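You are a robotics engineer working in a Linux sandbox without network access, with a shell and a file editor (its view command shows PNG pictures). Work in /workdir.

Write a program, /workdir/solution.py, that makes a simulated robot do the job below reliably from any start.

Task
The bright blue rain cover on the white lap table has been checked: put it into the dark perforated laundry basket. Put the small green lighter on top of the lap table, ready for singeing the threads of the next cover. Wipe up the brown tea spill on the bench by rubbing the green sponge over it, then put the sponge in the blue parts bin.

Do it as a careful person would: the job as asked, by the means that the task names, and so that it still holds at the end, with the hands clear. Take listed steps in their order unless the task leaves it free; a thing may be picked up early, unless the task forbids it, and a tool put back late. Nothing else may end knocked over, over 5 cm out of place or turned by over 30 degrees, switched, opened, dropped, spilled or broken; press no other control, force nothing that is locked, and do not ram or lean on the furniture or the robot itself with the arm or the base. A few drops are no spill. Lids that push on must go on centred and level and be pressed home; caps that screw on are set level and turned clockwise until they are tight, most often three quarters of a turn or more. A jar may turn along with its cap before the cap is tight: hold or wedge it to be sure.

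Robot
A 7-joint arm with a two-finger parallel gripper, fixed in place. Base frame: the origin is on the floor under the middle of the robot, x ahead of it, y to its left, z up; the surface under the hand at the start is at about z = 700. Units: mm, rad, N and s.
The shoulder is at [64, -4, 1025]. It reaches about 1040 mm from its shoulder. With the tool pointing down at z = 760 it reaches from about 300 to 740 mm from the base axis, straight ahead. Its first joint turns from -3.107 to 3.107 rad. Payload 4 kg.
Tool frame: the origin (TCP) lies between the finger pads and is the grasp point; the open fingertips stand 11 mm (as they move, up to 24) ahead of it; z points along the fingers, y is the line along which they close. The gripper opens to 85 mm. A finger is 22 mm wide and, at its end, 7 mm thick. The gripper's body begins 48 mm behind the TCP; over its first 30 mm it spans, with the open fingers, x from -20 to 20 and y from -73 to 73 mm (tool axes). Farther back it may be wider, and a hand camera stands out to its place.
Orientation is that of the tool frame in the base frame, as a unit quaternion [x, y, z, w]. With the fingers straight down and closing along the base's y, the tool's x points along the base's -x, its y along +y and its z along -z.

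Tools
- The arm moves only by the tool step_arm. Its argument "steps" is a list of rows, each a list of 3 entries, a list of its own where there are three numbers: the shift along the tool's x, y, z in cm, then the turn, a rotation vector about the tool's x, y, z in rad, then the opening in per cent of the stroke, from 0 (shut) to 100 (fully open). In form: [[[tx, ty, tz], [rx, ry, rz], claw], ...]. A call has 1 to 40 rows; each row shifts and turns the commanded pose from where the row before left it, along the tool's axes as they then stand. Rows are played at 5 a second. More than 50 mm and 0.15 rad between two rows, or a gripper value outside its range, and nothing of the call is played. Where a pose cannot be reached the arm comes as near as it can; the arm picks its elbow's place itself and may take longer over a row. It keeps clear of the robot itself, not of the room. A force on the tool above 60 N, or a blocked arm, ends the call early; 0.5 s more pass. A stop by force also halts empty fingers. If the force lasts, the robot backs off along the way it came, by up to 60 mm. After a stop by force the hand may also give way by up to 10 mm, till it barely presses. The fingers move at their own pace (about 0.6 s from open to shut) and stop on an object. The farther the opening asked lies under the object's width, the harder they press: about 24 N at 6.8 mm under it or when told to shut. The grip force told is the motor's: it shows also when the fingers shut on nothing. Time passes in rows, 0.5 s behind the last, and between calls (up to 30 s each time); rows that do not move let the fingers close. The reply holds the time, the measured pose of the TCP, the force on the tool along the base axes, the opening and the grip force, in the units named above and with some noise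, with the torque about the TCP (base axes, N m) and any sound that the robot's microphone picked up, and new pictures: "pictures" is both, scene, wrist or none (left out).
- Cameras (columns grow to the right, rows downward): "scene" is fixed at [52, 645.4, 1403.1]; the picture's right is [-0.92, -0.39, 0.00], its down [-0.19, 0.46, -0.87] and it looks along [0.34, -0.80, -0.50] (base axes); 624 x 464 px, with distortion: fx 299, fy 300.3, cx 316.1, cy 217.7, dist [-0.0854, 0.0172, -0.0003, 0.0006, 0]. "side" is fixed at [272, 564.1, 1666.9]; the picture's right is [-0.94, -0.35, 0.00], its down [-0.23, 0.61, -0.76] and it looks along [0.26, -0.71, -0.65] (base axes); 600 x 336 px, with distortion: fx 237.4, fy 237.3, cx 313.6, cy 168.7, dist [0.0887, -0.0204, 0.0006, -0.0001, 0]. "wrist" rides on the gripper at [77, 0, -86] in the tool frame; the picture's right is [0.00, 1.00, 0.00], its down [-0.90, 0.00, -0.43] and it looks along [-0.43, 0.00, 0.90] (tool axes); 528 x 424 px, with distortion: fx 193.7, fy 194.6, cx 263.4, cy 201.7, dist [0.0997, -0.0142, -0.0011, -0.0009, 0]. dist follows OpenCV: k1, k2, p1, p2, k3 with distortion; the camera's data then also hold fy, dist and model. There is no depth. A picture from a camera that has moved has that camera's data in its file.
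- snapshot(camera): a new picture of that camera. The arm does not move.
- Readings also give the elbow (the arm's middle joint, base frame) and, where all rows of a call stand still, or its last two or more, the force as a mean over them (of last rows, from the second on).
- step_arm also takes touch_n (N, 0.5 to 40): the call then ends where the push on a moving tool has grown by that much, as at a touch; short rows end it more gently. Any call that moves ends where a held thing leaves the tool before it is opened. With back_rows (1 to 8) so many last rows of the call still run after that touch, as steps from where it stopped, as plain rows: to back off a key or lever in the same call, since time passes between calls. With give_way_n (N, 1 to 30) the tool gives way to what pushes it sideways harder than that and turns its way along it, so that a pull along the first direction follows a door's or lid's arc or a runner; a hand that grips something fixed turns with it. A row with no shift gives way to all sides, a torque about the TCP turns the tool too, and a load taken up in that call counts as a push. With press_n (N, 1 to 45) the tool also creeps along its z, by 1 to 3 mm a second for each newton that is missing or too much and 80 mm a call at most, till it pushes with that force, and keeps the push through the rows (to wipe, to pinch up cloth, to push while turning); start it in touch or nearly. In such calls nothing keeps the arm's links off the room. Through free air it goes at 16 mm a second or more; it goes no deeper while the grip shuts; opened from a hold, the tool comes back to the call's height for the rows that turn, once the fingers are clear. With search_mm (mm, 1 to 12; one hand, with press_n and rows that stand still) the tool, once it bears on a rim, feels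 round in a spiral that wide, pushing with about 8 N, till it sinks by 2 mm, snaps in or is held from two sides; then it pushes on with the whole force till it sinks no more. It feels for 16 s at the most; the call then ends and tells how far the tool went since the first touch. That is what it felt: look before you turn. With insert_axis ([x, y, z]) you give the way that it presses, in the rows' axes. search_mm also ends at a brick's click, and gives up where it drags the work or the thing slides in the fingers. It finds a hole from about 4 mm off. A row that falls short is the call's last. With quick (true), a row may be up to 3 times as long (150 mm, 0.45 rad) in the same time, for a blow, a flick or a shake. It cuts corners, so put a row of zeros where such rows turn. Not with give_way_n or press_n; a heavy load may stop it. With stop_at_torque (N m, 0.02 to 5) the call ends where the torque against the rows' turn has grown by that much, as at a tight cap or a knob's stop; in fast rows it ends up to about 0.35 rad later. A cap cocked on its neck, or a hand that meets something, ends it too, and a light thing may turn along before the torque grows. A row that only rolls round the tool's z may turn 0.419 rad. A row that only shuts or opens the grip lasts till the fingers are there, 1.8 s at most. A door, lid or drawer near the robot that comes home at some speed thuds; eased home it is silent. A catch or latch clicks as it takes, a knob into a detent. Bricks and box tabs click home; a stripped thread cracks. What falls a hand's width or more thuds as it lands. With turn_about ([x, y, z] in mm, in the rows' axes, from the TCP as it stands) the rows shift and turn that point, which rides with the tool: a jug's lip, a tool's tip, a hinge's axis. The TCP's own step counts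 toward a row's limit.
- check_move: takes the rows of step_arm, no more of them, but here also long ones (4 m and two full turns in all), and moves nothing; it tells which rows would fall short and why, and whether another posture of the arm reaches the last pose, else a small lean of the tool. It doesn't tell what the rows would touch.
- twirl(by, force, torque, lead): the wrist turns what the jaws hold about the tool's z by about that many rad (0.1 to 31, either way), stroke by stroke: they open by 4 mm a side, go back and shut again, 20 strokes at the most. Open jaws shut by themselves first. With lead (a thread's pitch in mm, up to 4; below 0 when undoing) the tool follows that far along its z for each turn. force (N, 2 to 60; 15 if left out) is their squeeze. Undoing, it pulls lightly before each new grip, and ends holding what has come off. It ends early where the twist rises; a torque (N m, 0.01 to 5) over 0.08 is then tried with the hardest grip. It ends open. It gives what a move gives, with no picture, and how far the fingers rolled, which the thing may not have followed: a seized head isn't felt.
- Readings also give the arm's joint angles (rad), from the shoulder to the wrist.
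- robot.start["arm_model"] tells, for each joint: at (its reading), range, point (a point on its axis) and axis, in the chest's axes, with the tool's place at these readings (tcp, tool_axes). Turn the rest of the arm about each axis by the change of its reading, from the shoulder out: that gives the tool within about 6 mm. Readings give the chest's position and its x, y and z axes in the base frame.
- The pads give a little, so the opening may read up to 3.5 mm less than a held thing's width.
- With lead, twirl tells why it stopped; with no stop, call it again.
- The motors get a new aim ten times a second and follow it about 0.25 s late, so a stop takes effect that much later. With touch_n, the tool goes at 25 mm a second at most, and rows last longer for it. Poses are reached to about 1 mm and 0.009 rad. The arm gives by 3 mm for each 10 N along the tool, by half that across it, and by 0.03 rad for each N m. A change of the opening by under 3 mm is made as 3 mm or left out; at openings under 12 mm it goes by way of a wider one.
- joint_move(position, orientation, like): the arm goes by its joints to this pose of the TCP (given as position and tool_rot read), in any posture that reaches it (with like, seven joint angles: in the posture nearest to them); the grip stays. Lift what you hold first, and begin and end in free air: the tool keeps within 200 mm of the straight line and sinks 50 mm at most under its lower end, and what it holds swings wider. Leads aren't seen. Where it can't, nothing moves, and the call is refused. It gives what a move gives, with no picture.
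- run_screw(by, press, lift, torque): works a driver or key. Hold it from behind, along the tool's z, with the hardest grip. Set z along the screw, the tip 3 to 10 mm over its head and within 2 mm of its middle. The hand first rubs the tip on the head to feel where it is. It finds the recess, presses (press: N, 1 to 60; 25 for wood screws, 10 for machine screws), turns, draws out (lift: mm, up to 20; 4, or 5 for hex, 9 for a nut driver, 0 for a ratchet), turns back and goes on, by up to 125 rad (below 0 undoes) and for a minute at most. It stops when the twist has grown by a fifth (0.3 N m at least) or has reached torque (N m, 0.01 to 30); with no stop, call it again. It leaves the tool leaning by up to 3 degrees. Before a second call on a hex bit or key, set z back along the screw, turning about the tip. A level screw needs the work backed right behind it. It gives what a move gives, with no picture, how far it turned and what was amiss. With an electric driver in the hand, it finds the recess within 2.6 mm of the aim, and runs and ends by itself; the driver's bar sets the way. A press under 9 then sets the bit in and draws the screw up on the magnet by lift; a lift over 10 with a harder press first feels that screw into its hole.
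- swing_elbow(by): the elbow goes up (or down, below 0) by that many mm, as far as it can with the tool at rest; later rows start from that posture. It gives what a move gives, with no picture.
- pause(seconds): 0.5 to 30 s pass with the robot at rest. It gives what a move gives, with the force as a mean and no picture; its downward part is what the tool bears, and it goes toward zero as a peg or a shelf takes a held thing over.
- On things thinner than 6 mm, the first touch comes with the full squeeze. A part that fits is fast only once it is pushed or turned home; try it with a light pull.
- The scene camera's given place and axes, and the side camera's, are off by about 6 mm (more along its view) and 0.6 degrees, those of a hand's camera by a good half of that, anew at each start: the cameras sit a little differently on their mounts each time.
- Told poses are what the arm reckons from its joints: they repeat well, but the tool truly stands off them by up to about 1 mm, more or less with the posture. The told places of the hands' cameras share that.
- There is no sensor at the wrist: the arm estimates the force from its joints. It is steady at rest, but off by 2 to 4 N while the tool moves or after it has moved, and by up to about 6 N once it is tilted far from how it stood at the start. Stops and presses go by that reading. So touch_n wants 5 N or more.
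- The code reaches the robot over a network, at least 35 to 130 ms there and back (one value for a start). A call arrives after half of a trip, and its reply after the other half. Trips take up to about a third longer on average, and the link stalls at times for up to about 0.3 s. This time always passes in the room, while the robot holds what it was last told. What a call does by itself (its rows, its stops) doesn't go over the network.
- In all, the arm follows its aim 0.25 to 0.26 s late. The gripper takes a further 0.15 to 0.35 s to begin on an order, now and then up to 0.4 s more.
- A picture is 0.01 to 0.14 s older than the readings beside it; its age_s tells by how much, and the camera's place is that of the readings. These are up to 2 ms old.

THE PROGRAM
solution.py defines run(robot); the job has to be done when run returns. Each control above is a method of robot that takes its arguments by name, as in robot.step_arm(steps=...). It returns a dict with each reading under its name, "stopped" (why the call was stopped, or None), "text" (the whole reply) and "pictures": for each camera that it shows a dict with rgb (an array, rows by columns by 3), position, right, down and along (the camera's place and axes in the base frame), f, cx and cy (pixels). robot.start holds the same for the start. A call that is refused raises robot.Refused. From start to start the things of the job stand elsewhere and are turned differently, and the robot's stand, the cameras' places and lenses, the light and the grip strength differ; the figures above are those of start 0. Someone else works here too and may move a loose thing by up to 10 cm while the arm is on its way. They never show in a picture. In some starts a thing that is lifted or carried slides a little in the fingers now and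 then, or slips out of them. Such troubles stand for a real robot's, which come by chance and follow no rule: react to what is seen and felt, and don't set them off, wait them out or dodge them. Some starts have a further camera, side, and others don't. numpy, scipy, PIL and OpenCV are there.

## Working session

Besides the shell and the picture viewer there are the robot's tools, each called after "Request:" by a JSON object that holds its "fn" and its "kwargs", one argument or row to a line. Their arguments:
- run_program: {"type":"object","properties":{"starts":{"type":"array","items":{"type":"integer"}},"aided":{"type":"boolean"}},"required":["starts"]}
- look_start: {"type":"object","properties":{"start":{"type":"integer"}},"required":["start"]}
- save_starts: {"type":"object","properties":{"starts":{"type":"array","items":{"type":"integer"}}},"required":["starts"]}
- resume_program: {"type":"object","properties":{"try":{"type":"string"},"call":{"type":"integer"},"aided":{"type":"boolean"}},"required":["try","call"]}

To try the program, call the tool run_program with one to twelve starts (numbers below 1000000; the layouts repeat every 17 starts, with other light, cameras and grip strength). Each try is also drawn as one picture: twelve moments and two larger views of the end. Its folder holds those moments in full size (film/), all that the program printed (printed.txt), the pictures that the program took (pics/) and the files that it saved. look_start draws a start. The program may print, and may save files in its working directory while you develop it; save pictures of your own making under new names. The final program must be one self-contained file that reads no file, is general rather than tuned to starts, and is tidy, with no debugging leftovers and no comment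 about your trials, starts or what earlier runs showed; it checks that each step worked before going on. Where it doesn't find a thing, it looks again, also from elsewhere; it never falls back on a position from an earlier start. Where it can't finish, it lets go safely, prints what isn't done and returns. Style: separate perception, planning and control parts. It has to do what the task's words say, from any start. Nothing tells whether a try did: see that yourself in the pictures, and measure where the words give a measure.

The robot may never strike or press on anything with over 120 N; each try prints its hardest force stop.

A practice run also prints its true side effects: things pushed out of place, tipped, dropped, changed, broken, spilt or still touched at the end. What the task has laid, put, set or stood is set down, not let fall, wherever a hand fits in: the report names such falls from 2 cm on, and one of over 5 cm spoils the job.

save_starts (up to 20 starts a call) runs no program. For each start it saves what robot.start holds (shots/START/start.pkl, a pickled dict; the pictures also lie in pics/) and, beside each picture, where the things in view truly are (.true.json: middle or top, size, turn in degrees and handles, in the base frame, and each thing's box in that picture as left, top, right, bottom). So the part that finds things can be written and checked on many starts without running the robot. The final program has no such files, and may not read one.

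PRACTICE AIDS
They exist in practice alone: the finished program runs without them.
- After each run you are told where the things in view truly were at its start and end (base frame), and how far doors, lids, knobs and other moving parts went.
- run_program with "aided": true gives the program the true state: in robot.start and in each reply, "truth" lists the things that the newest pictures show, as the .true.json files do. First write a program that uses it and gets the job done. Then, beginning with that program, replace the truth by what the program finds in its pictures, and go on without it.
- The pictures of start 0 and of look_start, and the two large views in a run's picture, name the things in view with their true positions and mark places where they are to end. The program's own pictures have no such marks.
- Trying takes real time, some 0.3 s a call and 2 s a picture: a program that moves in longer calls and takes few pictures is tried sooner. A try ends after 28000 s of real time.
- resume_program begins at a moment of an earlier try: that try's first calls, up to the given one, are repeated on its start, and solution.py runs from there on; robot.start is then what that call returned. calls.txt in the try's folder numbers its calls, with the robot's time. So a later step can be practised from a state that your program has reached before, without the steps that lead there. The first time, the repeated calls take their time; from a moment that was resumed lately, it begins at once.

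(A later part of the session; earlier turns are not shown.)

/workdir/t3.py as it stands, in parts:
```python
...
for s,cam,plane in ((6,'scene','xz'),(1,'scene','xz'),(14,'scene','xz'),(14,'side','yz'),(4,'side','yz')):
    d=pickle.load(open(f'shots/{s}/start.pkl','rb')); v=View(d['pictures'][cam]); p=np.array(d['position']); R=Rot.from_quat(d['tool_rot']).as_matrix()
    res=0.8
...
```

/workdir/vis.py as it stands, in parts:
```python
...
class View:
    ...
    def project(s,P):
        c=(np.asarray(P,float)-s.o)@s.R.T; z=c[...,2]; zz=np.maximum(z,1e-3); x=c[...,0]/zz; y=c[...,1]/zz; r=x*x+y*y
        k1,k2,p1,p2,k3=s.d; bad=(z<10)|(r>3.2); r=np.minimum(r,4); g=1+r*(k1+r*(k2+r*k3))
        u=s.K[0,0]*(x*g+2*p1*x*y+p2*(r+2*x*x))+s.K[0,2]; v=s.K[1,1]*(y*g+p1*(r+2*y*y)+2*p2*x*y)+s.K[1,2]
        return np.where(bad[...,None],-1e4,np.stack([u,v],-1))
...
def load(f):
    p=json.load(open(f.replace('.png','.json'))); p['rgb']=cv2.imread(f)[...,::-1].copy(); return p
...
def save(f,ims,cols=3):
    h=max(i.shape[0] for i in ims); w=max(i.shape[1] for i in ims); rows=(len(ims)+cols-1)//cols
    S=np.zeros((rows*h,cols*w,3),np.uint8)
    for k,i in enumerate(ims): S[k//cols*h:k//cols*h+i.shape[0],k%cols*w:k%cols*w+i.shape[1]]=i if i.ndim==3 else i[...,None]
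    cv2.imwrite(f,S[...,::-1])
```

```bash
cd /workdir; cat > data.py <<'E'
import pickle, glob, re, numpy as np
from vis import *
def surveys():
    out={}
    for f in glob.glob('runs/00[67]_start*/survey.pkl'):
        s=int(re.search(r'start(\d+)',f).group(1)); d=pickle.load(open(f,'rb'))
        T={}
        for v in d['views']:
            for t in v['truth']: T[t['name']]=t
        for t in d['start']['truth']: T[t['name']]=t
        d['T']=T; out[s]=d
    return dict(sorted(out.items()))
E
cat > t4.py <<'E'
from data import *
S=surveys()
ims=[]
for s in (18,20):
    ims+=[cv2.resize(v['pic']['rgb'],None,fx=.7,fy=.7,interpolation=cv2.INTER_AREA) for v in S[s]['views']]+[cv2.resize(S[s]['start']['pictures']['wrist']['rgb'],None,fx=.7,fy=.7,interpolation=cv2.INTER_AREA)]
save('v/a.png',ims,4)
# colour statistics
def samp(v,P):
    uv=v.project(np.array(P,float)); u,w=np.round(uv).astype(int)
    if 3<u<524 and 3<w<230: return np.median(v.rgb[w-1:w+2,u-1:u+2].reshape(-1,3),0).astype(int)
for s,d in S.items():
    V=[View(v['pic']) for v in d['views']]; T=d['T']; sp=np.array(T['scouring sponge']['centre'])
    row=[]
    for P in (sp+[0,0,13],np.array(T['thread lighter']['centre'])+[0,0,6],sp+[0,185,-13],sp+[0,110,-13],np.array(T['parts bin']['centre']),np.array(T['bright blue rain cover']['centre']),np.array(T['lap table top']['top'])+[-30,-20,0]):
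        c=[samp(v,P) for v in V]; c=[x for x in c if x is not None]; row.append(','.join(map(str,c[len(c)//2])) if c else '-')
    print(s,' | '.join(row))
E
python3 t4.py
```

```text
17 36,88,37 | 53,103,42 | 79,73,54 | 83,81,75 | 22,29,57 | 13,37,152 | 215,213,206
18 45,106,48 | 49,91,39 | 93,85,63 | 104,102,96 | 44,63,111 | 16,47,192 | 255,255,255
19 37,92,41 | 48,90,40 | 83,76,58 | 91,90,87 | 46,59,96 | 17,43,169 | 211,212,207
20 46,112,51 | 63,120,51 | 100,92,71 | 112,110,104 | 50,74,131 | 15,44,182 | 255,255,252
21 40,95,41 | 51,100,40 | 86,78,58 | 95,92,86 | 27,37,68 | 12,40,161 | 218,214,206
22 40,101,46 | 46,97,38 | 86,81,61 | 97,99,94 | 45,69,124 | 8,32,140 | 188,191,189
23 37,94,43 | 55,113,47 | 83,78,60 | 91,93,91 | 25,37,69 | 11,39,165 | 219,224,225
24 41,95,43 | 46,92,37 | 89,83,64 | 99,98,92 | 43,65,118 | 11,43,179 | 255,255,255
25 49,113,52 | 54,106,46 | 94,88,67 | 100,100,95 | 51,77,137 | 17,45,181 | 239,240,237
26 46,108,49 | 55,108,43 | 101,94,72 | 115,112,107 | 60,87,151 | 13,44,184 | 255,255,253
27 45,114,53 | 57,116,50 | 94,90,70 | 103,106,102 | 33,49,94 | 19,50,197 | 241,250,249
28 49,108,51 | 55,101,44 | 93,84,63 | 102,99,93 | 50,74,126 | 12,37,155 | 226,218,214
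29 36,95,45 | 48,102,45 | 85,83,67 | 95,100,100 | 35,52,93 | 7,35,161 | 207,217,224
30 41,101,46 | 51,99,41 | 90,82,63 | 98,98,94 | 31,43,78 | 12,40,163 | 230,234,229
31 39,93,42 | 53,96,43 | 83,75,58 | 89,87,84 | 50,64,107 | 12,38,163 | 220,214,213
32 42,103,45 | 50,97,41 | 84,80,58 | 97,98,93 | 48,71,124 | 12,41,167 | 232,231,229
33 41,97,44 | 51,91,41 | 96,88,66 | 90,87,82 | 31,44,81 | 15,43,172 | 226,221,218
```

View /workdir/v/a.png

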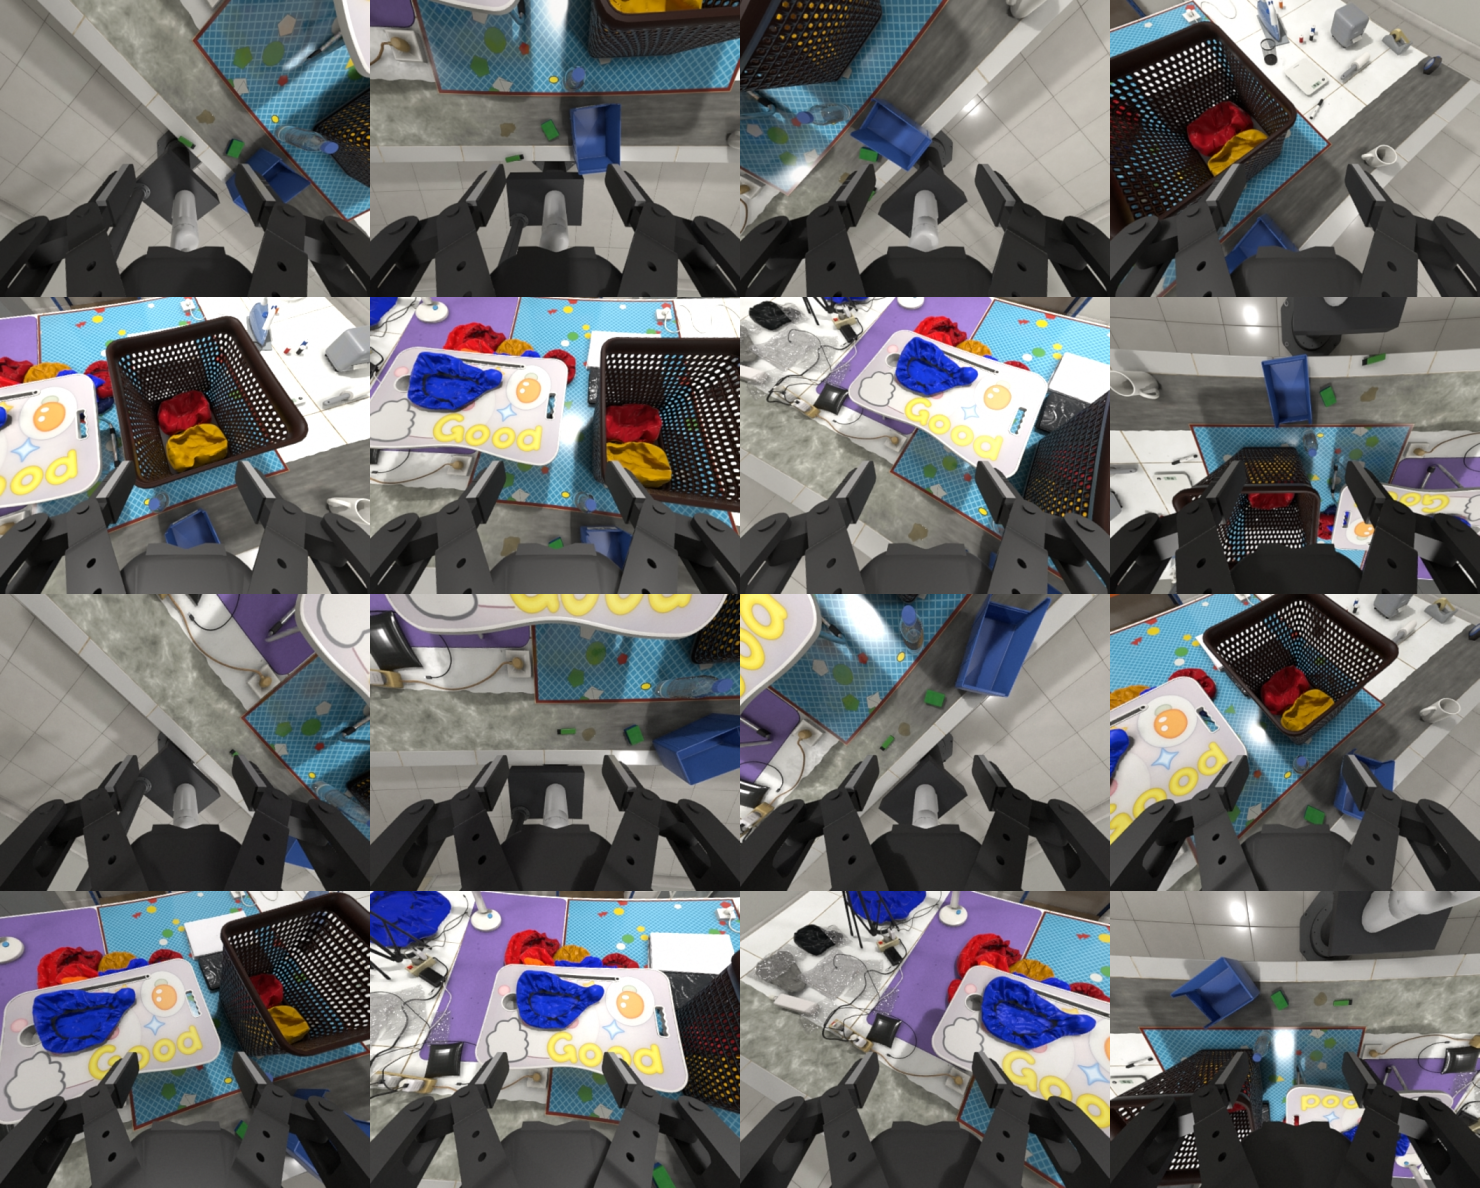

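```bash
mkdir -p /workdir/src; cd /workdir; cat > src/p0_head.py <<'E'
"""Stow the rain cover, lay the lighter on the lap table, wipe the spill, bin the sponge.

Four parts: perception (pictures -> places of things), planning (places -> hand poses and
paths), control (poses -> calls to the robot) and the job, which ties them together.
Lengths are in mm, angles in rad, and everything is in the robot's base frame.
"""
import itertools
from dataclasses import dataclass, field, replace
from functools import cached_property

import cv2
import numpy as np
from scipy.optimize import minimize
from scipy.spatial.transform import Rotation

BENCH = 700.0
UP = np.array([0.0, 0.0, 1.0])

# Length, width and height of the things of the job.
TABLE = (600.0, 400.0, 250.0)
BASKET = (442.0, 422.0, 344.0)
BASKET_FOOT = (340.0, 290.0)
BIN = (235.0, 150.0, 125.0)
LIGHTER = (81.0, 24.0, 12.0)
LIGHTER_HEAD = 13.0
SPONGE = (70.0, 47.0, 26.0)


class Setback(Exception):
    """A step went wrong in a way that a fresh look and another go may mend."""


def heading(angle):
    return np.array([np.cos(angle), np.sin(angle), 0.0])


def turn(axis, angle):
    return Rotation.from_rotvec(np.asarray(axis, float) * angle).as_matrix()


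def wrap(angle, period=2 * np.pi):
    return (angle + period / 2) % period - period / 2


def fingertip_reach(opening):
    """How far the fingertips stand ahead of the TCP at this opening."""
    return float(np.interp(opening, [0, 24, 45, 65, 85], [24.0, 23.5, 21.5, 17.5, 11.0]))


@dataclass
class Thing:
    """An upright box: the middle of its foot, the heading of its length, and its size."""
    foot: np.ndarray
    yaw: float
    size: tuple
    match: float = 1.0

    @property
    def top(self):
        return self.foot[2] + self.size[2]

    def to_base(self, points):
        return np.asarray(points, float) @ turn(UP, self.yaw).T + self.foot

    def to_own(self, points):
        return (np.asarray(points, float) - self.foot) @ turn(UP, self.yaw)

    def inset(self, points):
        """How far the points lie inside the footprint (below zero outside it)."""
        own = np.abs(self.to_own(points)[..., :2])
        return (np.array(self.size[:2]) / 2 - own).min(axis=-1)

E
cat > src/p1_perception.py <<'E'

# ======================================================================================
# Perception
# ======================================================================================

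def disc(radius):
    return cv2.getStructuringElement(cv2.MORPH_ELLIPSE, (2 * radius + 1,) * 2)


def opened(mask, radius):
    return cv2.morphologyEx(mask.astype(np.uint8), cv2.MORPH_OPEN, disc(radius)) > 0


def closed(mask, radius):
    return cv2.morphologyEx(mask.astype(np.uint8), cv2.MORPH_CLOSE, disc(radius)) > 0


def grown(mask, radius):
    return cv2.dilate(mask.astype(np.uint8), disc(radius)) > 0


def blobs(mask, least):
    """The connected parts of a mask that have at least so many pixels, largest first."""
    _, labels, stats, _ = cv2.connectedComponentsWithStats(mask.astype(np.uint8))
    areas = stats[1:, cv2.CC_STAT_AREA]
    return [labels == i + 1 for i in np.argsort(-areas) if areas[i] >= least]


def pixels_of(mask):
    return np.argwhere(mask)[:, ::-1].astype(float)


class View:
    """A hand-camera picture, undistorted and white-balanced, with its colour masks."""

    def __init__(self, picture, pose, opening, held_length=0.0):
        self.origin = np.array(picture["position"], float)
        self.axes = np.array([picture["right"], picture["down"], picture["along"]], float)
        self.lens = np.array([[picture["f"], 0, picture["cx"]],
                              [0, picture.get("fy", picture["f"]), picture["cy"]], [0, 0, 1.0]])
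        raw = np.asarray(picture["rgb"], np.float32)
        self.shape = raw.shape[:2]
        maps = cv2.initUndistortRectifyMap(
            self.lens, np.array(picture.get("dist", np.zeros(5)), float), None, self.lens,
            self.shape[::-1], cv2.CV_32FC1)
        rgb = cv2.remap(cv2.GaussianBlur(raw, (0, 0), 0.6), *maps, cv2.INTER_LINEAR)
        self.framed = cv2.remap(np.ones(self.shape, np.float32), *maps, cv2.INTER_LINEAR) > 0.99
        self.usable = self.framed & ~self._hand(pose, opening, held_length)
        bright = rgb.max(axis=2)
        neutral = self.usable & (np.ptp(rgb, axis=2) < 0.2 * bright) & (bright > 45) & (bright < 240)
        if neutral.sum() > 2000:
            rgb = rgb / np.median(rgb[neutral] / rgb[neutral].mean(axis=1, keepdims=True), axis=0)
        self.rgb = rgb.astype(np.float32) + 1.0
        self.red, self.green, self.blue = np.moveaxis(self.rgb, 2, 0)

    def _hand(self, pose, opening, held_length):
        """The pixels that the gripper, or what it holds, may hide."""
        eye = (self.origin - pose.at) @ pose.axes
        rays = self.rays(np.moveaxis(np.indices(self.shape)[::-1], 0, 2)) @ pose.axes
        hidden = np.zeros(self.shape, bool)
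        half, tip = opening / 2, fingertip_reach(opening)
        for x in {20.0, 0.0, -20.0, held_length / 2}:
            steps = (x - eye[0]) / np.minimum(rays[..., 0], -1e-6)
            y, z = np.abs(eye[1] + steps * rays[..., 1]), eye[2] + steps * rays[..., 2]
            if abs(x) <= 20:
                hidden |= (y > half - 7) & (y < half + 14) & (z < tip + 4 - abs(x) / 2)
                hidden |= (y < 82) & (z < -16) & ((y > half - 14) | (z < -38))
            if held_length:
                hidden |= (y < half + 18) & (z < tip + 22)
        return hidden

    def project(self, points):
        """The pixels of base-frame points; far outside the picture for those behind it."""
        local = (np.asarray(points, float) - self.origin) @ self.axes.T
        depth = local[..., 2:]
        return np.where(depth > 5, (local / np.maximum(depth, 5) @ self.lens.T)[..., :2], -1e4)

    def rays(self, pixels):
        flat = (np.asarray(pixels, float) - self.lens[:2, 2]) / self.lens.diagonal()[:2]
        return flat @ self.axes[:2] + self.axes[2]

    def on_plane(self, pixels, z):
        rays = self.rays(pixels)
        return self.origin + rays * (z - self.origin[2]) / np.minimum(rays[..., 2:], -1e-3)

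    def sample(self, image, points):
        """The image's values where a two-dimensional array of points appears in it."""
        uv = np.clip(self.project(points), -1e4, 1e4).astype(np.float32)
        return cv2.remap(np.asarray(image, np.float32), uv[..., 0], uv[..., 1], cv2.INTER_LINEAR)

    def sees(self, points):
        return self.sample(self.usable, np.reshape(points, (1, -1, 3)))[0] > 0.99

    def outline(self, parts):
        """The mask that convex solids, each given by its corners, would fill."""
        mask = np.zeros(self.shape, np.uint8)
        for corners in parts:
            uv = self.project(corners)
            if np.abs(uv).max() < 9000:
                hull = cv2.convexHull(np.round(uv * 16).astype(np.int32))
                cv2.fillConvexPoly(mask, hull, 1, cv2.LINE_8, 4)
        return mask

    @cached_property
    def bright_blue(self):
        return (self.blue > 40) & (self.green < 0.42 * self.blue) & (self.red < 0.27 * self.blue)

    @cached_property
    def dull_blue(self):
        return ((self.blue > 22) & (self.green < 0.73 * self.blue) & (self.red < 0.64 * self.blue)
                & (self.red < 0.98 * self.green) & (self.green > 0.42 * self.blue))

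    @cached_property
    def leaf_green(self):
        return ((self.green > 25) & (self.red < 0.78 * self.green) & (self.blue < 0.72 * self.green)
                & (self.green - np.maximum(self.red, self.blue) > 10))

    @cached_property
    def dark(self):
        bright = self.rgb.max(axis=2)
        limit = 0.3 * np.percentile(bright[self.usable], 90)
        return closed((bright < limit) & (self.red > 1.05 * self.blue), 3)

    @cached_property
    def pale(self):
        """White or pastel, as the lap table's top and its prints are."""
        bright = self.rgb.max(axis=2)
        light = bright > 0.62 * np.percentile(bright[self.usable], 95)
        warm = np.minimum(self.red, self.green * 1.45) > 0.9 * self.blue
        return closed(light & warm & (self.green > 0.6 * bright) & (self.red > 0.8 * bright), 2)

    @cached_property
    def table_top(self):
        return self.pale | self.bright_blue


def level_grid(x_range, y_range, z, step):
    x, y = np.meshgrid(np.arange(*x_range, step), np.arange(*y_range, step), indexing="ij")
    return np.dstack([x, y, np.full(x.shape, float(z))])


def grid_round(middle, reach, z, step):
    return level_grid((middle[0] - reach, middle[0] + reach),
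                      (middle[1] - reach, middle[1] + reach), z, step)


def vote(views, colour, grid):
    """For each grid point: the share of views in which it has the colour, and their number."""
    seen = sum(view.sample(view.usable, grid) for view in views)
    hits = sum(view.sample(getattr(view, colour) & view.usable, grid) for view in views)
    return hits / np.maximum(seen, 1e-3), seen


def rounded(length, width, z, radius=0.0):
    """The corners of a level rectangle with rounded corners."""
    points = []
    for k, (sx, sy) in enumerate([(1, 1), (-1, 1), (-1, -1), (1, -1)]):
        middle = np.array([sx * (length / 2 - radius), sy * (width / 2 - radius), z])
        angles = (k + np.linspace(0, 1, 4 if radius else 1)) * np.pi / 2
        points += [middle + radius * heading(angle) for angle in angles]
    return np.array(points)


def slab(length, width, low, high, radius=0.0):
    return np.vstack([rounded(length, width, low, radius), rounded(length, width, high, radius)])


def bin_shape():
    """Floor, back, low front and sides of the parts bin; its front is at +x."""
    back, front, side, top = -BIN[0] / 2, BIN[0] / 2, BIN[1] / 2, BIN[2]
    toe, lip = front - BIN_TOE, BIN_LIP
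    profile = [(back, 0), (toe, 0), (front, lip), (front - BIN_NOSE, top), (back, top)]
    across = [[(x, y, z) for x, z in edge for y in (-side, side)]
              for edge in (profile[:3], [profile[0], profile[4]])]
    along = [[(x, y, z) for x, z in profile for y in (sign * side, sign * (side - 5))]
             for sign in (-1, 1)]
    return [np.array(part, float) for part in across + along]


BIN_TOE, BIN_LIP, BIN_NOSE = 30.0, 65.0, 0.0
TABLE_SHAPE = [slab(*TABLE[:2], TABLE[2] - 12, TABLE[2], 55)]
BASKET_SHAPE = [np.vstack([slab(*BASKET[:2], BASKET[2] - 16, BASKET[2] - 3, 42),
                           rounded(*BASKET_FOOT, 4, 30)])]


def fit_outline(views, masks, shape, guess, free_height=False):
    """Shift and turn a solid until its outlines cover the masks best in all the views."""
    gains = [(2 * mask.astype(np.float32) - 1) * view.usable for view, mask in zip(views, masks)]
    span = max(guess.size[:2])

    def placed(change):
        shift = np.array([change[0], change[1], change[3] if free_height else 0.0])
        return replace(guess, foot=guess.foot + shift, yaw=guess.yaw + 2 * change[2] / span)

    def outlines(change):
        thing = placed(change)
        parts = [thing.to_base(part) for part in shape]
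        return [view.outline(parts) for view in views]

    def loss(change):
        return -sum(cv2.sumElems(gain * drawn)[0] for gain, drawn in zip(gains, outlines(change)))

    best = np.zeros(4 if free_height else 3)
    for step in (0.08 * span, 0.015 * span):
        simplex = np.vstack([best, best + step * np.eye(len(best))])
        best = minimize(loss, best, method="Nelder-Mead", options=dict(
            initial_simplex=simplex, xatol=0.3, fatol=3, maxfev=120)).x
    drawn = [(mask > 0) & view.usable for view, mask in zip(views, outlines(best))]
    area = sum(mask.sum() for mask in drawn)
    filled = sum((mask & seen).sum() for mask, seen in zip(drawn, masks))
    return replace(placed(best), match=filled / max(area, 1))


def rough_place(views, colour, size, z, ring=0.0):
    """Where in the robot's reach a rectangle (or its rim) at height z has the colour most."""
    step = max(size[0] / 50, 5.0)
    grid = level_grid((100, 1250), (-1050, 950), z, step)
    share, seen = vote(views, colour, grid)
    gain = ((2 * share - 1) * np.minimum(seen, 2) / 2).astype(np.float32)
    cells = grid_round((0, 0), 0.75 * size[0], 0, step)
    best = (-np.inf, None, None)
    for yaw in np.arange(0, np.pi, np.pi / 18):
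        inset = Thing(np.zeros(3), yaw, size).inset(cells)
        inside = (inset > 0) & ((inset < ring) | (ring == 0))
        border = (inset <= 0) & (inset > -3 * step)
        kernel = inside / inside.sum() - 0.4 * border / border.sum()
        score = cv2.filter2D(gain, -1, kernel.astype(np.float32), borderType=cv2.BORDER_CONSTANT)
        index = np.unravel_index(score.argmax(), score.shape)
        if score[index] > best[0]:
            best = (score[index], grid[index], yaw)
    return Thing(np.array([best[1][0], best[1][1], BENCH]), best[2], size)


def showing(views, thing, share=0.3):
    """The views in which at least that share of the thing's top is to be seen."""
    own = level_grid((-0.5, 0.51), (-0.5, 0.51), 1.0, 0.2) * thing.size
    return [view for view in views if view.sees(thing.to_base(own)).mean() >= share]


def find_table(views):
    guess = rough_place(views, "table_top", TABLE, BENCH + TABLE[2])
    views = showing(views, guess)
    if not views:
        return None
    table = fit_outline(views, [view.table_top for view in views], TABLE_SHAPE, guess)
    return table if table.match > 0.7 else None


def find_basket(views):
    guess = rough_place(views, "dark", BASKET, BENCH + BASKET[2] - 10, ring=30)
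    views = showing(views, guess)
    if not views:
        return None
    masks = [view.dark for view in views]
    fits = [fit_outline(views, masks, BASKET_SHAPE, replace(guess, yaw=guess.yaw + extra))
            for extra in (0, np.pi / 2)]
    basket = max(fits, key=lambda fit: fit.match)
    return basket if basket.match > 0.45 else None


def find_bin(views):
    guess = rough_place(views, "dull_blue", BIN, BENCH + 0.6 * BIN[2])
    views = showing(views, guess, 0.5)
    if not views:
        return None
    masks = [closed(view.dull_blue, 2) for view in views]
    fits = [fit_outline(views, masks, bin_shape(), replace(guess, yaw=guess.yaw + extra))
            for extra in (0, np.pi)]
    found = max(fits, key=lambda fit: fit.match)
    return found if found.match > 0.75 else None
E
cat > src/p2_planning.py <<'E'

@dataclass
class Pose:
    at: np.ndarray
    axes: np.ndarray
E
cat > build.sh <<'E'
#!/bin/sh
cd /workdir; cat src/p*.py > built.py
E
chmod +x build.sh; ./build.sh
cat >> data.py <<'E'
import built as B
from scipy.spatial.transform import Rotation as Rot
def mkview(pic,rd):
    return B.View(pic,B.Pose(np.array(rd['position']),Rot.from_quat(rd['tool_rot']).as_matrix()),rd['gripper_width'])
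def views(d): return [mkview(v['pic'],v['reading']) for v in d['views']]+[mkview(d['start']['pictures']['wrist'],d['start'])]
def u8(v): return np.clip(v.rgb,0,255).astype(np.uint8)
def edge(im,m,c):
    im=np.ascontiguousarray(im); cs,_=cv2.findContours(m.astype(np.uint8),cv2.RETR_LIST,cv2.CHAIN_APPROX_NONE); cv2.drawContours(im,cs,-1,c,1); return im
E
cat > t5.py <<'E'
from data import *
import time
S=surveys(); ims=[]
for s,d in S.items():
    V=views(d); T=d['T']; t0=time.time()
    tb,bk,bn=B.find_table(V),B.find_basket(V),B.find_bin(V)
    def e(t,c,y,per): return 'None' if t is None else f'{(t.foot[:2]-c[:2]).round(1)} {np.degrees(B.wrap(t.yaw-np.radians(y),per)):.1f} m{t.match:.2f}'
    print(s,'table',e(tb,np.array(T['lap table top']['top'])+[20,20,0],90,np.pi),'| basket',e(bk,np.array(T['laundry basket']['centre']),0,np.pi),'| bin',e(bn,np.array(T['parts bin']['centre']),T['parts bin']['yaw']-90,2*np.pi),f'{time.time()-t0:.1f}s')
    if s in (18,24):
        for k in (1,4,7):
            v=V[k]; im=u8(v); im[~v.usable]//=3; im[~v.usable,0]+=60; m=np.zeros_like(im); m[v.dark]=(120,60,0); m[v.pale]=255; m[v.dull_blue]=(0,150,255); m[v.bright_blue]=(0,0,255); m[v.leaf_green]=(0,255,0)
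            for t,sh in((tb,B.TABLE_SHAPE),(bk,B.BASKET_SHAPE),(bn,B.bin_shape())):
                if t: im=edge(im,v.outline([t.to_base(p) for p in sh]),(0,255,0))
            ims+=[im,m]
save('v/a.png',[cv2.resize(i,None,fx=.8,fy=.8,interpolation=cv2.INTER_AREA) for i in ims],4)
E
python3 t5.py
```

```text
17 table [9.9 3.5] -0.4 m0.86 | basket [-0.5  4.7] 1.2 m0.73 | bin [ 1.9 -3.9] -0.4 m0.96 1.2s
18 table [16.3  1.6] 0.0 m0.90 | basket [ 8.  -5.1] 0.8 m0.75 | bin [1.3 1.8] -0.2 m0.94 1.2s
19 table [ 5.6 -8.4] 0.0 m0.87 | basket [-9. -5.] 0.4 m0.71 | bin [-5.9 -6.5] 1.5 m0.93 1.0s
20 table [14.6 -1.3] -0.7 m0.87 | basket [ 4.9 -7.1] 2.1 m0.74 | bin [ 7.5 -6.7] -0.6 m0.86 1.0s
21 table [-5.3 -2. ] 1.6 m0.89 | basket [-4.6  0.2] -0.2 m0.78 | bin [-0.5  2.2] -0.4 m0.92 1.1s
22 table [6.8 0.5] 1.0 m0.88 | basket [ 6.3 -4. ] -0.5 m0.77 | bin [12.1 -6.7] 179.2 m0.92 1.1s
23 table [5.5 0.5] 0.8 m0.88 | basket [ 2.5 -2.5] 0.2 m0.76 | bin [ 2.2 -0.3] 0.1 m0.93 1.0s
24 table [4.7 4.2] 0.6 m0.89 | basket [9.7 1.7] -0.9 m0.73 | bin [-2.5 -6.3] 0.0 m0.89 1.0s
25 table [-1.8 -0.3] 1.0 m0.88 | basket [-2.6  1. ] -0.6 m0.72 | bin [ 1. -0.] 1.2 m0.91 1.0s
26 table [-1.2 -2.4] 1.4 m0.91 | basket [-0.6 -2.1] -0.3 m0.77 | bin [0.7 2.3] 0.5 m0.87 1.0s
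27 table [-3.2  4.6] 1.7 m0.90 | basket [2.8 3.3] 0.3 m0.72 | bin [4.7 2.5] 0.4 m0.91 1.1s
28 table [4.  6.7] 1.1 m0.88 | basket [3.7 3.5] 0.1 m0.63 | bin [2.2 1.1] 0.8 m0.89 1.0s
29 table [-0.6 -1.1] 1.1 m0.89 | basket [-2.1 -0.6] -0.5 m0.66 | bin [-0.  -0.4] -0.1 m0.95 1.1s
30 table [-1.7 -1.6] 2.1 m0.87 | basket [-1.6 -0.2] -0.2 m0.75 | bin [-2.5  4.1] 0.9 m0.92 1.1s
31 table [-2.2  5.8] 1.6 m0.88 | basket [0.5 5.3] 0.5 m0.71 | bin [1.6 5.1] 1.5 m0.93 1.0s
32 table [3.9 3.7] 1.2 m0.89 | basket [ 7.2 -3.9] 0.4 m0.67 | bin [-0.8 -1. ] 1.2 m0.94 1.1s
33 table [7.7 6.5] -0.3 m0.89 | basket [0.  7.9] 0.2 m0.66 | bin [3.7 7.9] 0.1 m0.90 1.0s
```

View /workdir/v/a.png

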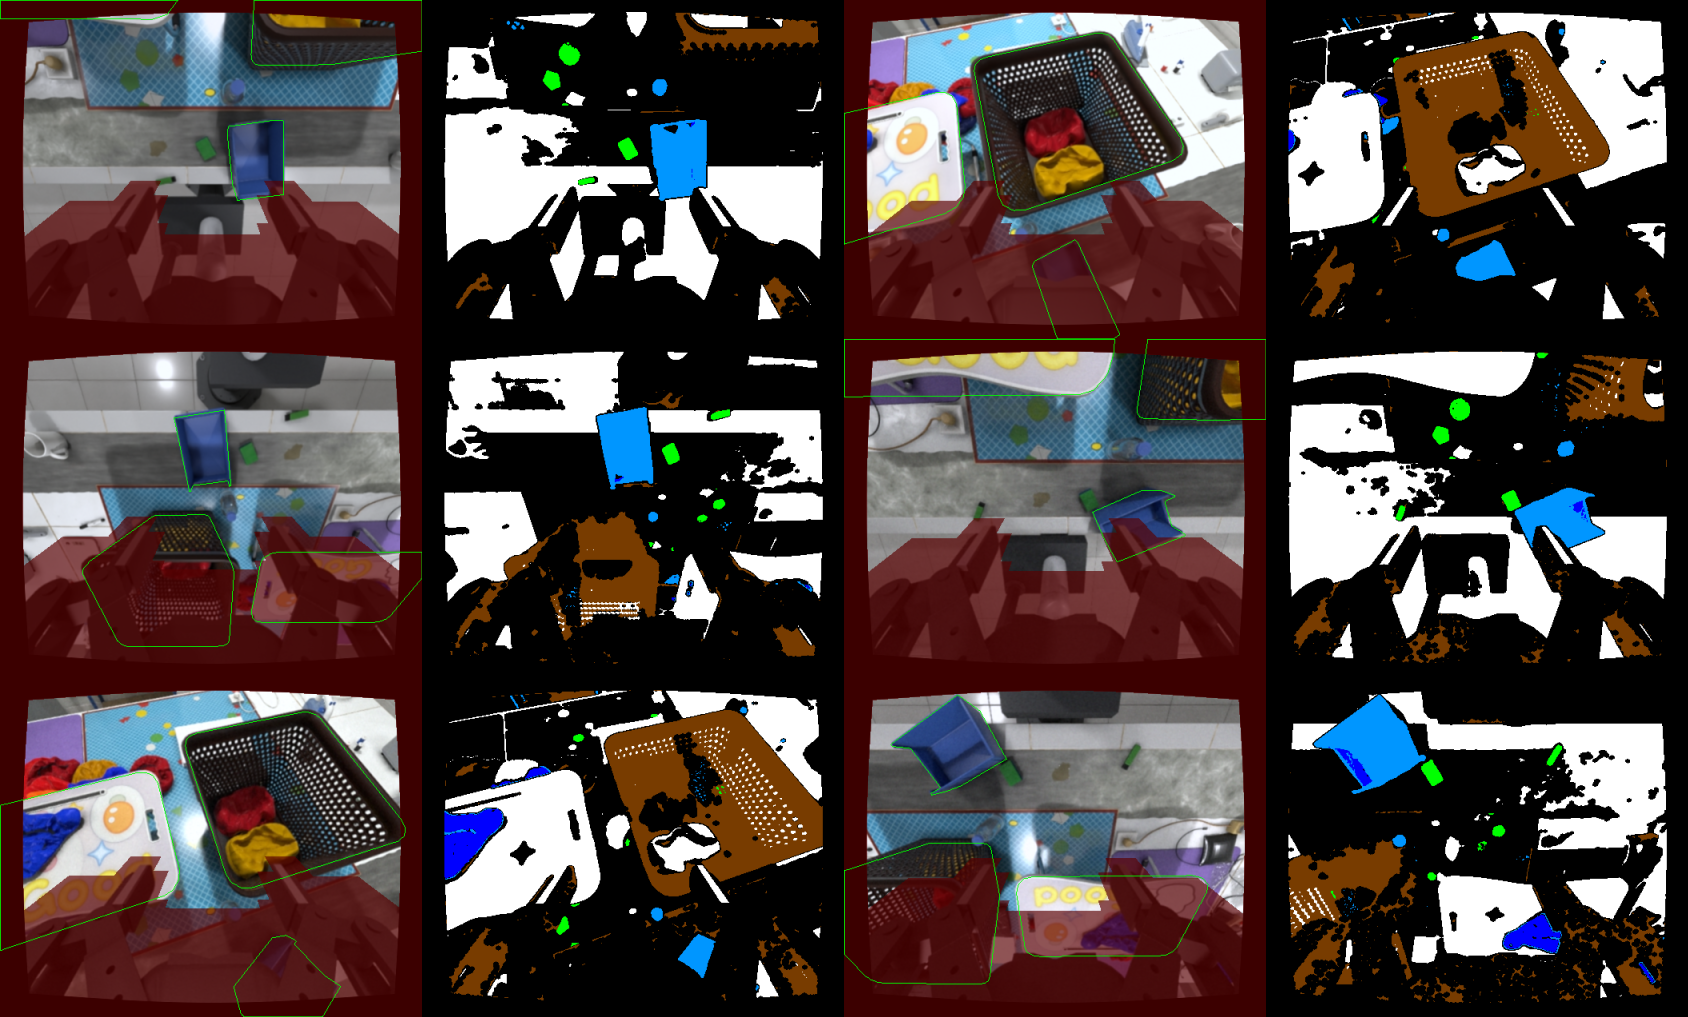

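```bash
cd /workdir; python3 - <<'E'
s=open('src/p1_perception.py').read()
s=s.replace('''    def __init__(self, picture, pose, opening, held_length=0.0):
        self.origin = np.array(picture["position"], float)
        self.axes = np.array([picture["right"], picture["down"], picture["along"]], float)
''','''    def __init__(self, picture, pose, opening, held_length=0.0):
        self.told = (np.array(picture["position"], float),
                     np.array([picture["right"], picture["down"], picture["along"]], float))
        self.origin, self.axes = self.told
''')
s=s.replace('''    def _hand(self''','''    def remount(self, error):
        """Correct the camera's place by a shift and a turn, both in its own axes."""
        origin, axes = self.told
        self.origin = origin + error[:3] @ axes
        self.axes = Rotation.from_rotvec(error[3:]).as_matrix().T @ axes

    def _hand(self''')
s=s.replace('''def level_grid(''','''def miss_angle(first, second, first_pixels, second_pixels):
    """By what angle the rays of matched pixels in two views miss each other."""
    base = second.origin - first.origin
    a, b = (rays / np.linalg.norm(rays, axis=1, keepdims=True)
            for rays in (first.rays(first_pixels), second.rays(second_pixels)))
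    across_a, across_b = np.cross(base, a), np.cross(base, b)
    return (across_a * b).sum(axis=1) / np.sqrt((across_a ** 2 + across_b ** 2).sum(axis=1))


def mount_error(views):
    """How the hand camera sits off its told place, from spots seen in several views."""
    sift, matcher = cv2.SIFT_create(1200, contrastThreshold=0.02), cv2.BFMatcher()
    spots = [sift.detectAndCompute(np.clip(view.rgb.mean(axis=2), 0, 255).astype(np.uint8),
                                   (~grown(~view.usable, 5)).astype(np.uint8)) for view in views]
    pairs = []
    for i, j in itertools.combinations(range(len(views)), 2):
        if min(len(spots[i][0]), len(spots[j][0])) < 10:
            continue
        if np.linalg.norm(views[i].origin - views[j].origin) < 60:
            continue
        good = [best for best, rival in matcher.knnMatch(spots[i][1], spots[j][1], k=2)
                if best.distance < 0.75 * rival.distance]
        if len(good) >= 5:
            a = np.array([spots[i][0][match.queryIdx].pt for match in good])
            b = np.array([spots[j][0][match.trainIdx].pt for match in good])
            near = np.abs(miss_angle(views[i], views[j], a, b)) < 0.04
            pairs.append((views[i], views[j], a[near], b[near]))
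    spread = np.array([3.0] * 3 + [0.006] * 3)

    def residuals(scaled):
        for view in views:
            view.remount(scaled * spread)
        return np.concatenate([miss_angle(*pair) / 0.002 for pair in pairs] + [scaled / 2])

    return least_squares(residuals, np.zeros(6), loss="cauchy", diff_step=1e-3).x * spread


def level_grid(''')
open('src/p1_perception.py','w').write(s)
s=open('src/p0_head.py').read().replace('import minimize','import least_squares, minimize'); open('src/p0_head.py','w').write(s)
E
./build.sh; cat > t6.py <<'E'
from data import *
import time
S=surveys(); E={}
for s,d in S.items():
    V=views(d); T=d['T']; t0=time.time()
    err=B.mount_error(V); E[s]=err
    for v in V: v.remount(err)
    t1=time.time()-t0
    tb,bk,bn=B.find_table(V),B.find_basket(V),B.find_bin(V)
    def e(t,c,y,per): return 'None' if t is None else f'{(t.foot[:2]-c[:2]).round(1)} {np.degrees(B.wrap(t.yaw-np.radians(y),per)):.1f}'
    print(s,err[:3].round(1),np.degrees(err[3:]).round(2),'table',e(tb,np.array(T['lap table top']['top'])+[20,20,0],90,np.pi),'| basket',e(bk,np.array(T['laundry basket']['centre']),0,np.pi),'| bin',e(bn,np.array(T['parts bin']['centre']),T['parts bin']['yaw']-90,2*np.pi),f'{t1:.1f}s')
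pickle.dump(E,open('mount.pkl','wb'))
E
python3 t6.py
```

```text
17 [ 0.3  3.5 -5. ] [0.26 0.05 0.43] table [9.  1.5] -0.4 | basket [-1.8 -0.8] 2.4 | bin [-1.5 -9.7] -0.5 1.4s
18 [0.1 2.6 4. ] [-0.16 -0.15  0.03] table [6.9 1.8] -0.8 | basket [-1.8  0.4] 0.4 | bin [0.  1.5] -0.3 1.1s
19 [-3.1  0.3  1.6] [ 0.29 -0.46  0.25] table [ 5.6 -0.7] -0.1 | basket [-1.2 -2.1] 0.1 | bin [-3.8 -3. ] 0.5 1.1s
20 [ 1.   2.5 -3.8] [-0.17 -0.38  0.15] table [9.9 1.2] -0.0 | basket [ 3.2 -4.5] 1.1 | bin [ 4.3 -4.9] -0.9 1.2s
21 [ 0.1 -0.5 -1.1] [ 0.12 -0.18  0.12] table [-2.5  0.9] 1.4 | basket [0.5 0.7] -0.3 | bin [0.5 2.6] -0.4 1.1s
22 [-2.2 -2.   0.6] [-0.29  0.05  0.35] table [6.5 1.9] 0.3 | basket [ 6.  -3.1] 0.3 | bin [12.  -5.3] 178.9 1.2s
23 [-1.3 -1.5  0.5] [-0.18  0.02  0.35] table [-1.5  0.4] 1.5 | basket [ 0.5 -2. ] -0.1 | bin [0.5 2.2] -1.2 0.9s
24 [ 0.2 -0.9  8.1] [-0.17  0.23  0.2 ] table [8.2 0.7] -0.4 | basket [-0.   1.5] -0.7 | bin [3.1 1.5] -0.4 0.8s
25 [ 2.1  1.3 -1.8] [ 0.15 -0.1   0.4 ] table [-2.5 -0.1] 0.7 | basket [-1.5 -1. ] -1.0 | bin [-1.2  0.3] 0.6 0.9s
26 [-1.2  0.  -1.3] [ 0.07 -0.13  0.13] table [0.2 1.6] 1.3 | basket [ 2.9 -0.6] -0.6 | bin [1.4 2.7] 1.2 1.1s
27 [ 4.7  0.9 -2.3] [-0.14  0.09  0.08] table [-2.8 -0.7] 1.7 | basket [ 0.7 -0.3] -0.4 | bin [0.2 0.9] -0.6 0.6s
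28 [ 1.6 -4.  -0.9] [-0.42  0.27 -0.09] table [2.4 2.3] 1.7 | basket [2.2 0.5] 0.4 | bin [3.6 3.1] -0.4 0.5s
29 [-0.   2.8  1.1] [ 0.18 -0.35  0.24] table [-1.4  2.6] 1.0 | basket [-0.4  0.8] 0.3 | bin [-0.1  2.7] -0.5 0.7s
30 [-0.8  2.6 -8.5] [ 0.03 -0.15  0.1 ] table [-1.   2.4] 0.9 | basket [ 0.8 -1.1] -0.7 | bin [0.1 3.3] 0.3 0.7s
31 [ 2.8 -1.4  1.2] [-0.    0.15  0.21] table [-0.4  1.1] 1.3 | basket [-0.4  0.5] 0.1 | bin [1.8 3.9] 0.5 0.6s
32 [1.6 1.3 0.8] [-0.31 -0.28  0.58] table [0.4 3.5] 0.9 | basket [ 4.1 -1.7] 0.1 | bin [-0.5 -0.4] -0.4 0.6s
33 [ 3.9 -0.2  0.4] [0.15 0.   0.34] table [8.1 2. ] -0.1 | basket [-1.6  3.6] -0.1 | bin [1.2 4.2] -0.3 0.6s
```

```bash
cd /workdir; cat > t7.py <<'E'
from data import *
S=surveys(); E=pickle.load(open('mount.pkl','rb')); ims=[]
for s in (17,22,20,19,21,25):
    d=S[s]; V=views(d); T=d['T']['parts bin']
    t=B.Thing(np.array(T['centre'][:2]+[700.]),np.radians(T['yaw']-90),B.BIN)
    for v in V: v.remount(E[s])
    for v in B.showing(V,t,0.7)[:3]:
        c=v.project(t.foot+[0,0,60]); k=3; M=np.array([[k,0,150-k*c[0]],[0,k,150-k*c[1]]])
        im=cv2.warpAffine((255*(u8(v)/255)**.7).astype(np.uint8),M,(300,300),flags=cv2.INTER_CUBIC)
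        for p in B.bin_shape():
            uv=v.project(t.to_base(p))*k+M[:,2]; cv2.polylines(im,[cv2.convexHull(uv.astype(np.int32))],True,(255,255,0),1)
        m=cv2.warpAffine(B.closed(v.dull_blue,2).astype(np.uint8),M,(300,300),flags=cv2.INTER_NEAREST); im=edge(im,m,(255,0,0))
        cv2.putText(im,str(s),(2,12),0,.5,(255,255,255)); ims.append(im)
save('v/a.png',ims[:15],5)
E
python3 t7.py
```

```text
(no output)
```

View /workdir/v/a.png

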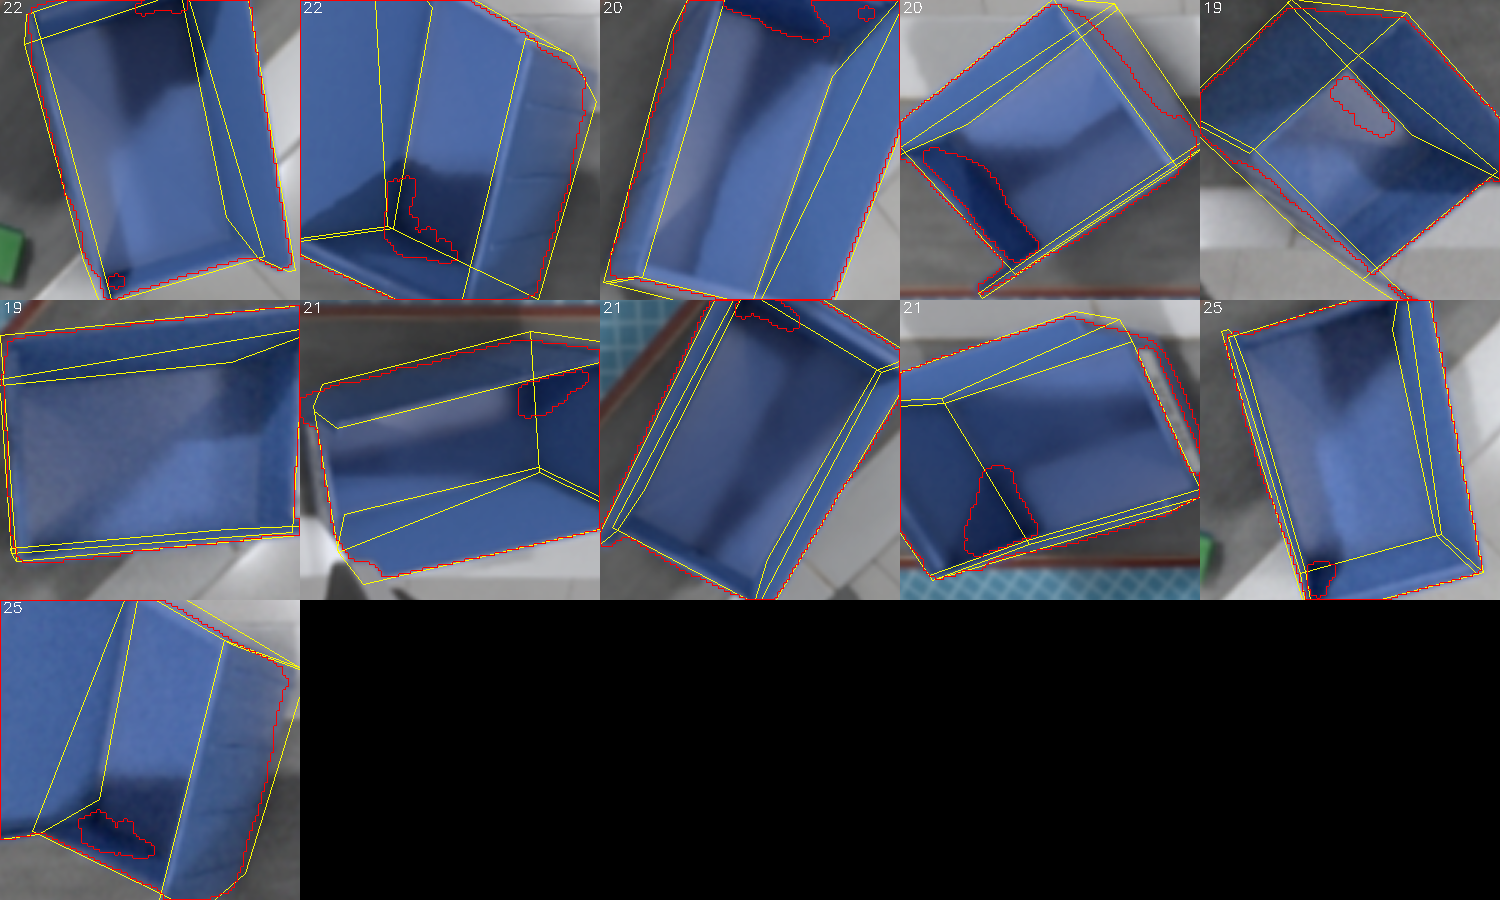

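```bash
cd /workdir; cat > t8.py <<'E'
from data import *
from scipy.optimize import minimize
from scipy.ndimage import binary_fill_holes
S=surveys(); E=pickle.load(open('mount.pkl','rb')); D=[]; D2=[]
for s,d in S.items():
    V=views(d); T=d['T']['parts bin']
    t=B.Thing(np.array(T['centre'][:2]+[700.]),np.radians(T['yaw']-90),B.BIN)
    k=B.Thing(np.array(d['T']['laundry basket']['centre'][:2]+[700.]),0,B.BASKET)
    for v in V: v.remount(E[s])
    for v in V:
        v._g=None
    for v in B.showing(V,t,0.5):
        m=(v.blue>22)&(v.green<0.76*v.blue)&(v.red<0.70*v.blue)&(v.red<1.0*v.green)
        m=binary_fill_holes(B.closed(m,2)); D.append((v,t,((2*m-1)*v.usable).astype(np.float32)))
    for v in B.showing(V,k,0.3)[:2]:
        D2.append((v,k,((2*binary_fill_holes(v.dark)-1)*v.usable).astype(np.float32)))
    for v in V:
        for a in ('rgb','red','green','blue'): v.__dict__.pop(a)
def shape(p):
    fw,fb,ff,lip,lx,nose,tw,tb,h=p
    w=lambda z: fw+(tw-fw)*z/h
    prof=[(-fb,0),(ff,0),(lx,lip),(nose,h),(-tb,h)]
    across=[[(x,sg*w(z),z) for x,z in e for sg in(-1,1)] for e in (prof[:3],[prof[0],prof[4]])]
    along=[[(x,sg*(w(z)-t),z) for x,z in prof for t in(0,5)] for sg in(-1,1)]
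    return [np.array(a,float) for a in across+along]
def loss(p,shape=shape,D=D):
    sh=shape(p); return -sum(cv2.sumElems(g*v.outline([t.to_base(a) for a in sh]))[0] for v,t,g in D)
p=np.array([68,110,90,65,117,117,75,117,125.])
for it in range(2):
    r=minimize(loss,p,method='Nelder-Mead',options=dict(initial_simplex=np.vstack([p,p+6*np.eye(9)]),maxfev=500)); p=r.x; print(p.round(1),r.fun)
def bshape(p):
    L,W,lo,hi,r,fl,fw=p; return [np.vstack([B.slab(L,W,lo,hi,r),B.rounded(fl,fw,4,30)])]
p=np.array([442,422,328,341,42,340,290.])
r=minimize(loss,p,args=(bshape,D2),method='Nelder-Mead',options=dict(initial_simplex=np.vstack([p,p+8*np.eye(7)]),maxfev=400)); print(r.x.round(1))
E
python3 t8.py
```

```text
[ 70.9 108.2  95.9  65.7 116.8 116.5  74.9 117.1 121.7] -307300.0
[ 70.1 107.3 111.1  66.5 116.5 117.   74.7 117.2 122. ] -308080.0
[452.  432.6 339.  339.4  50.  308.3 282.7]
```

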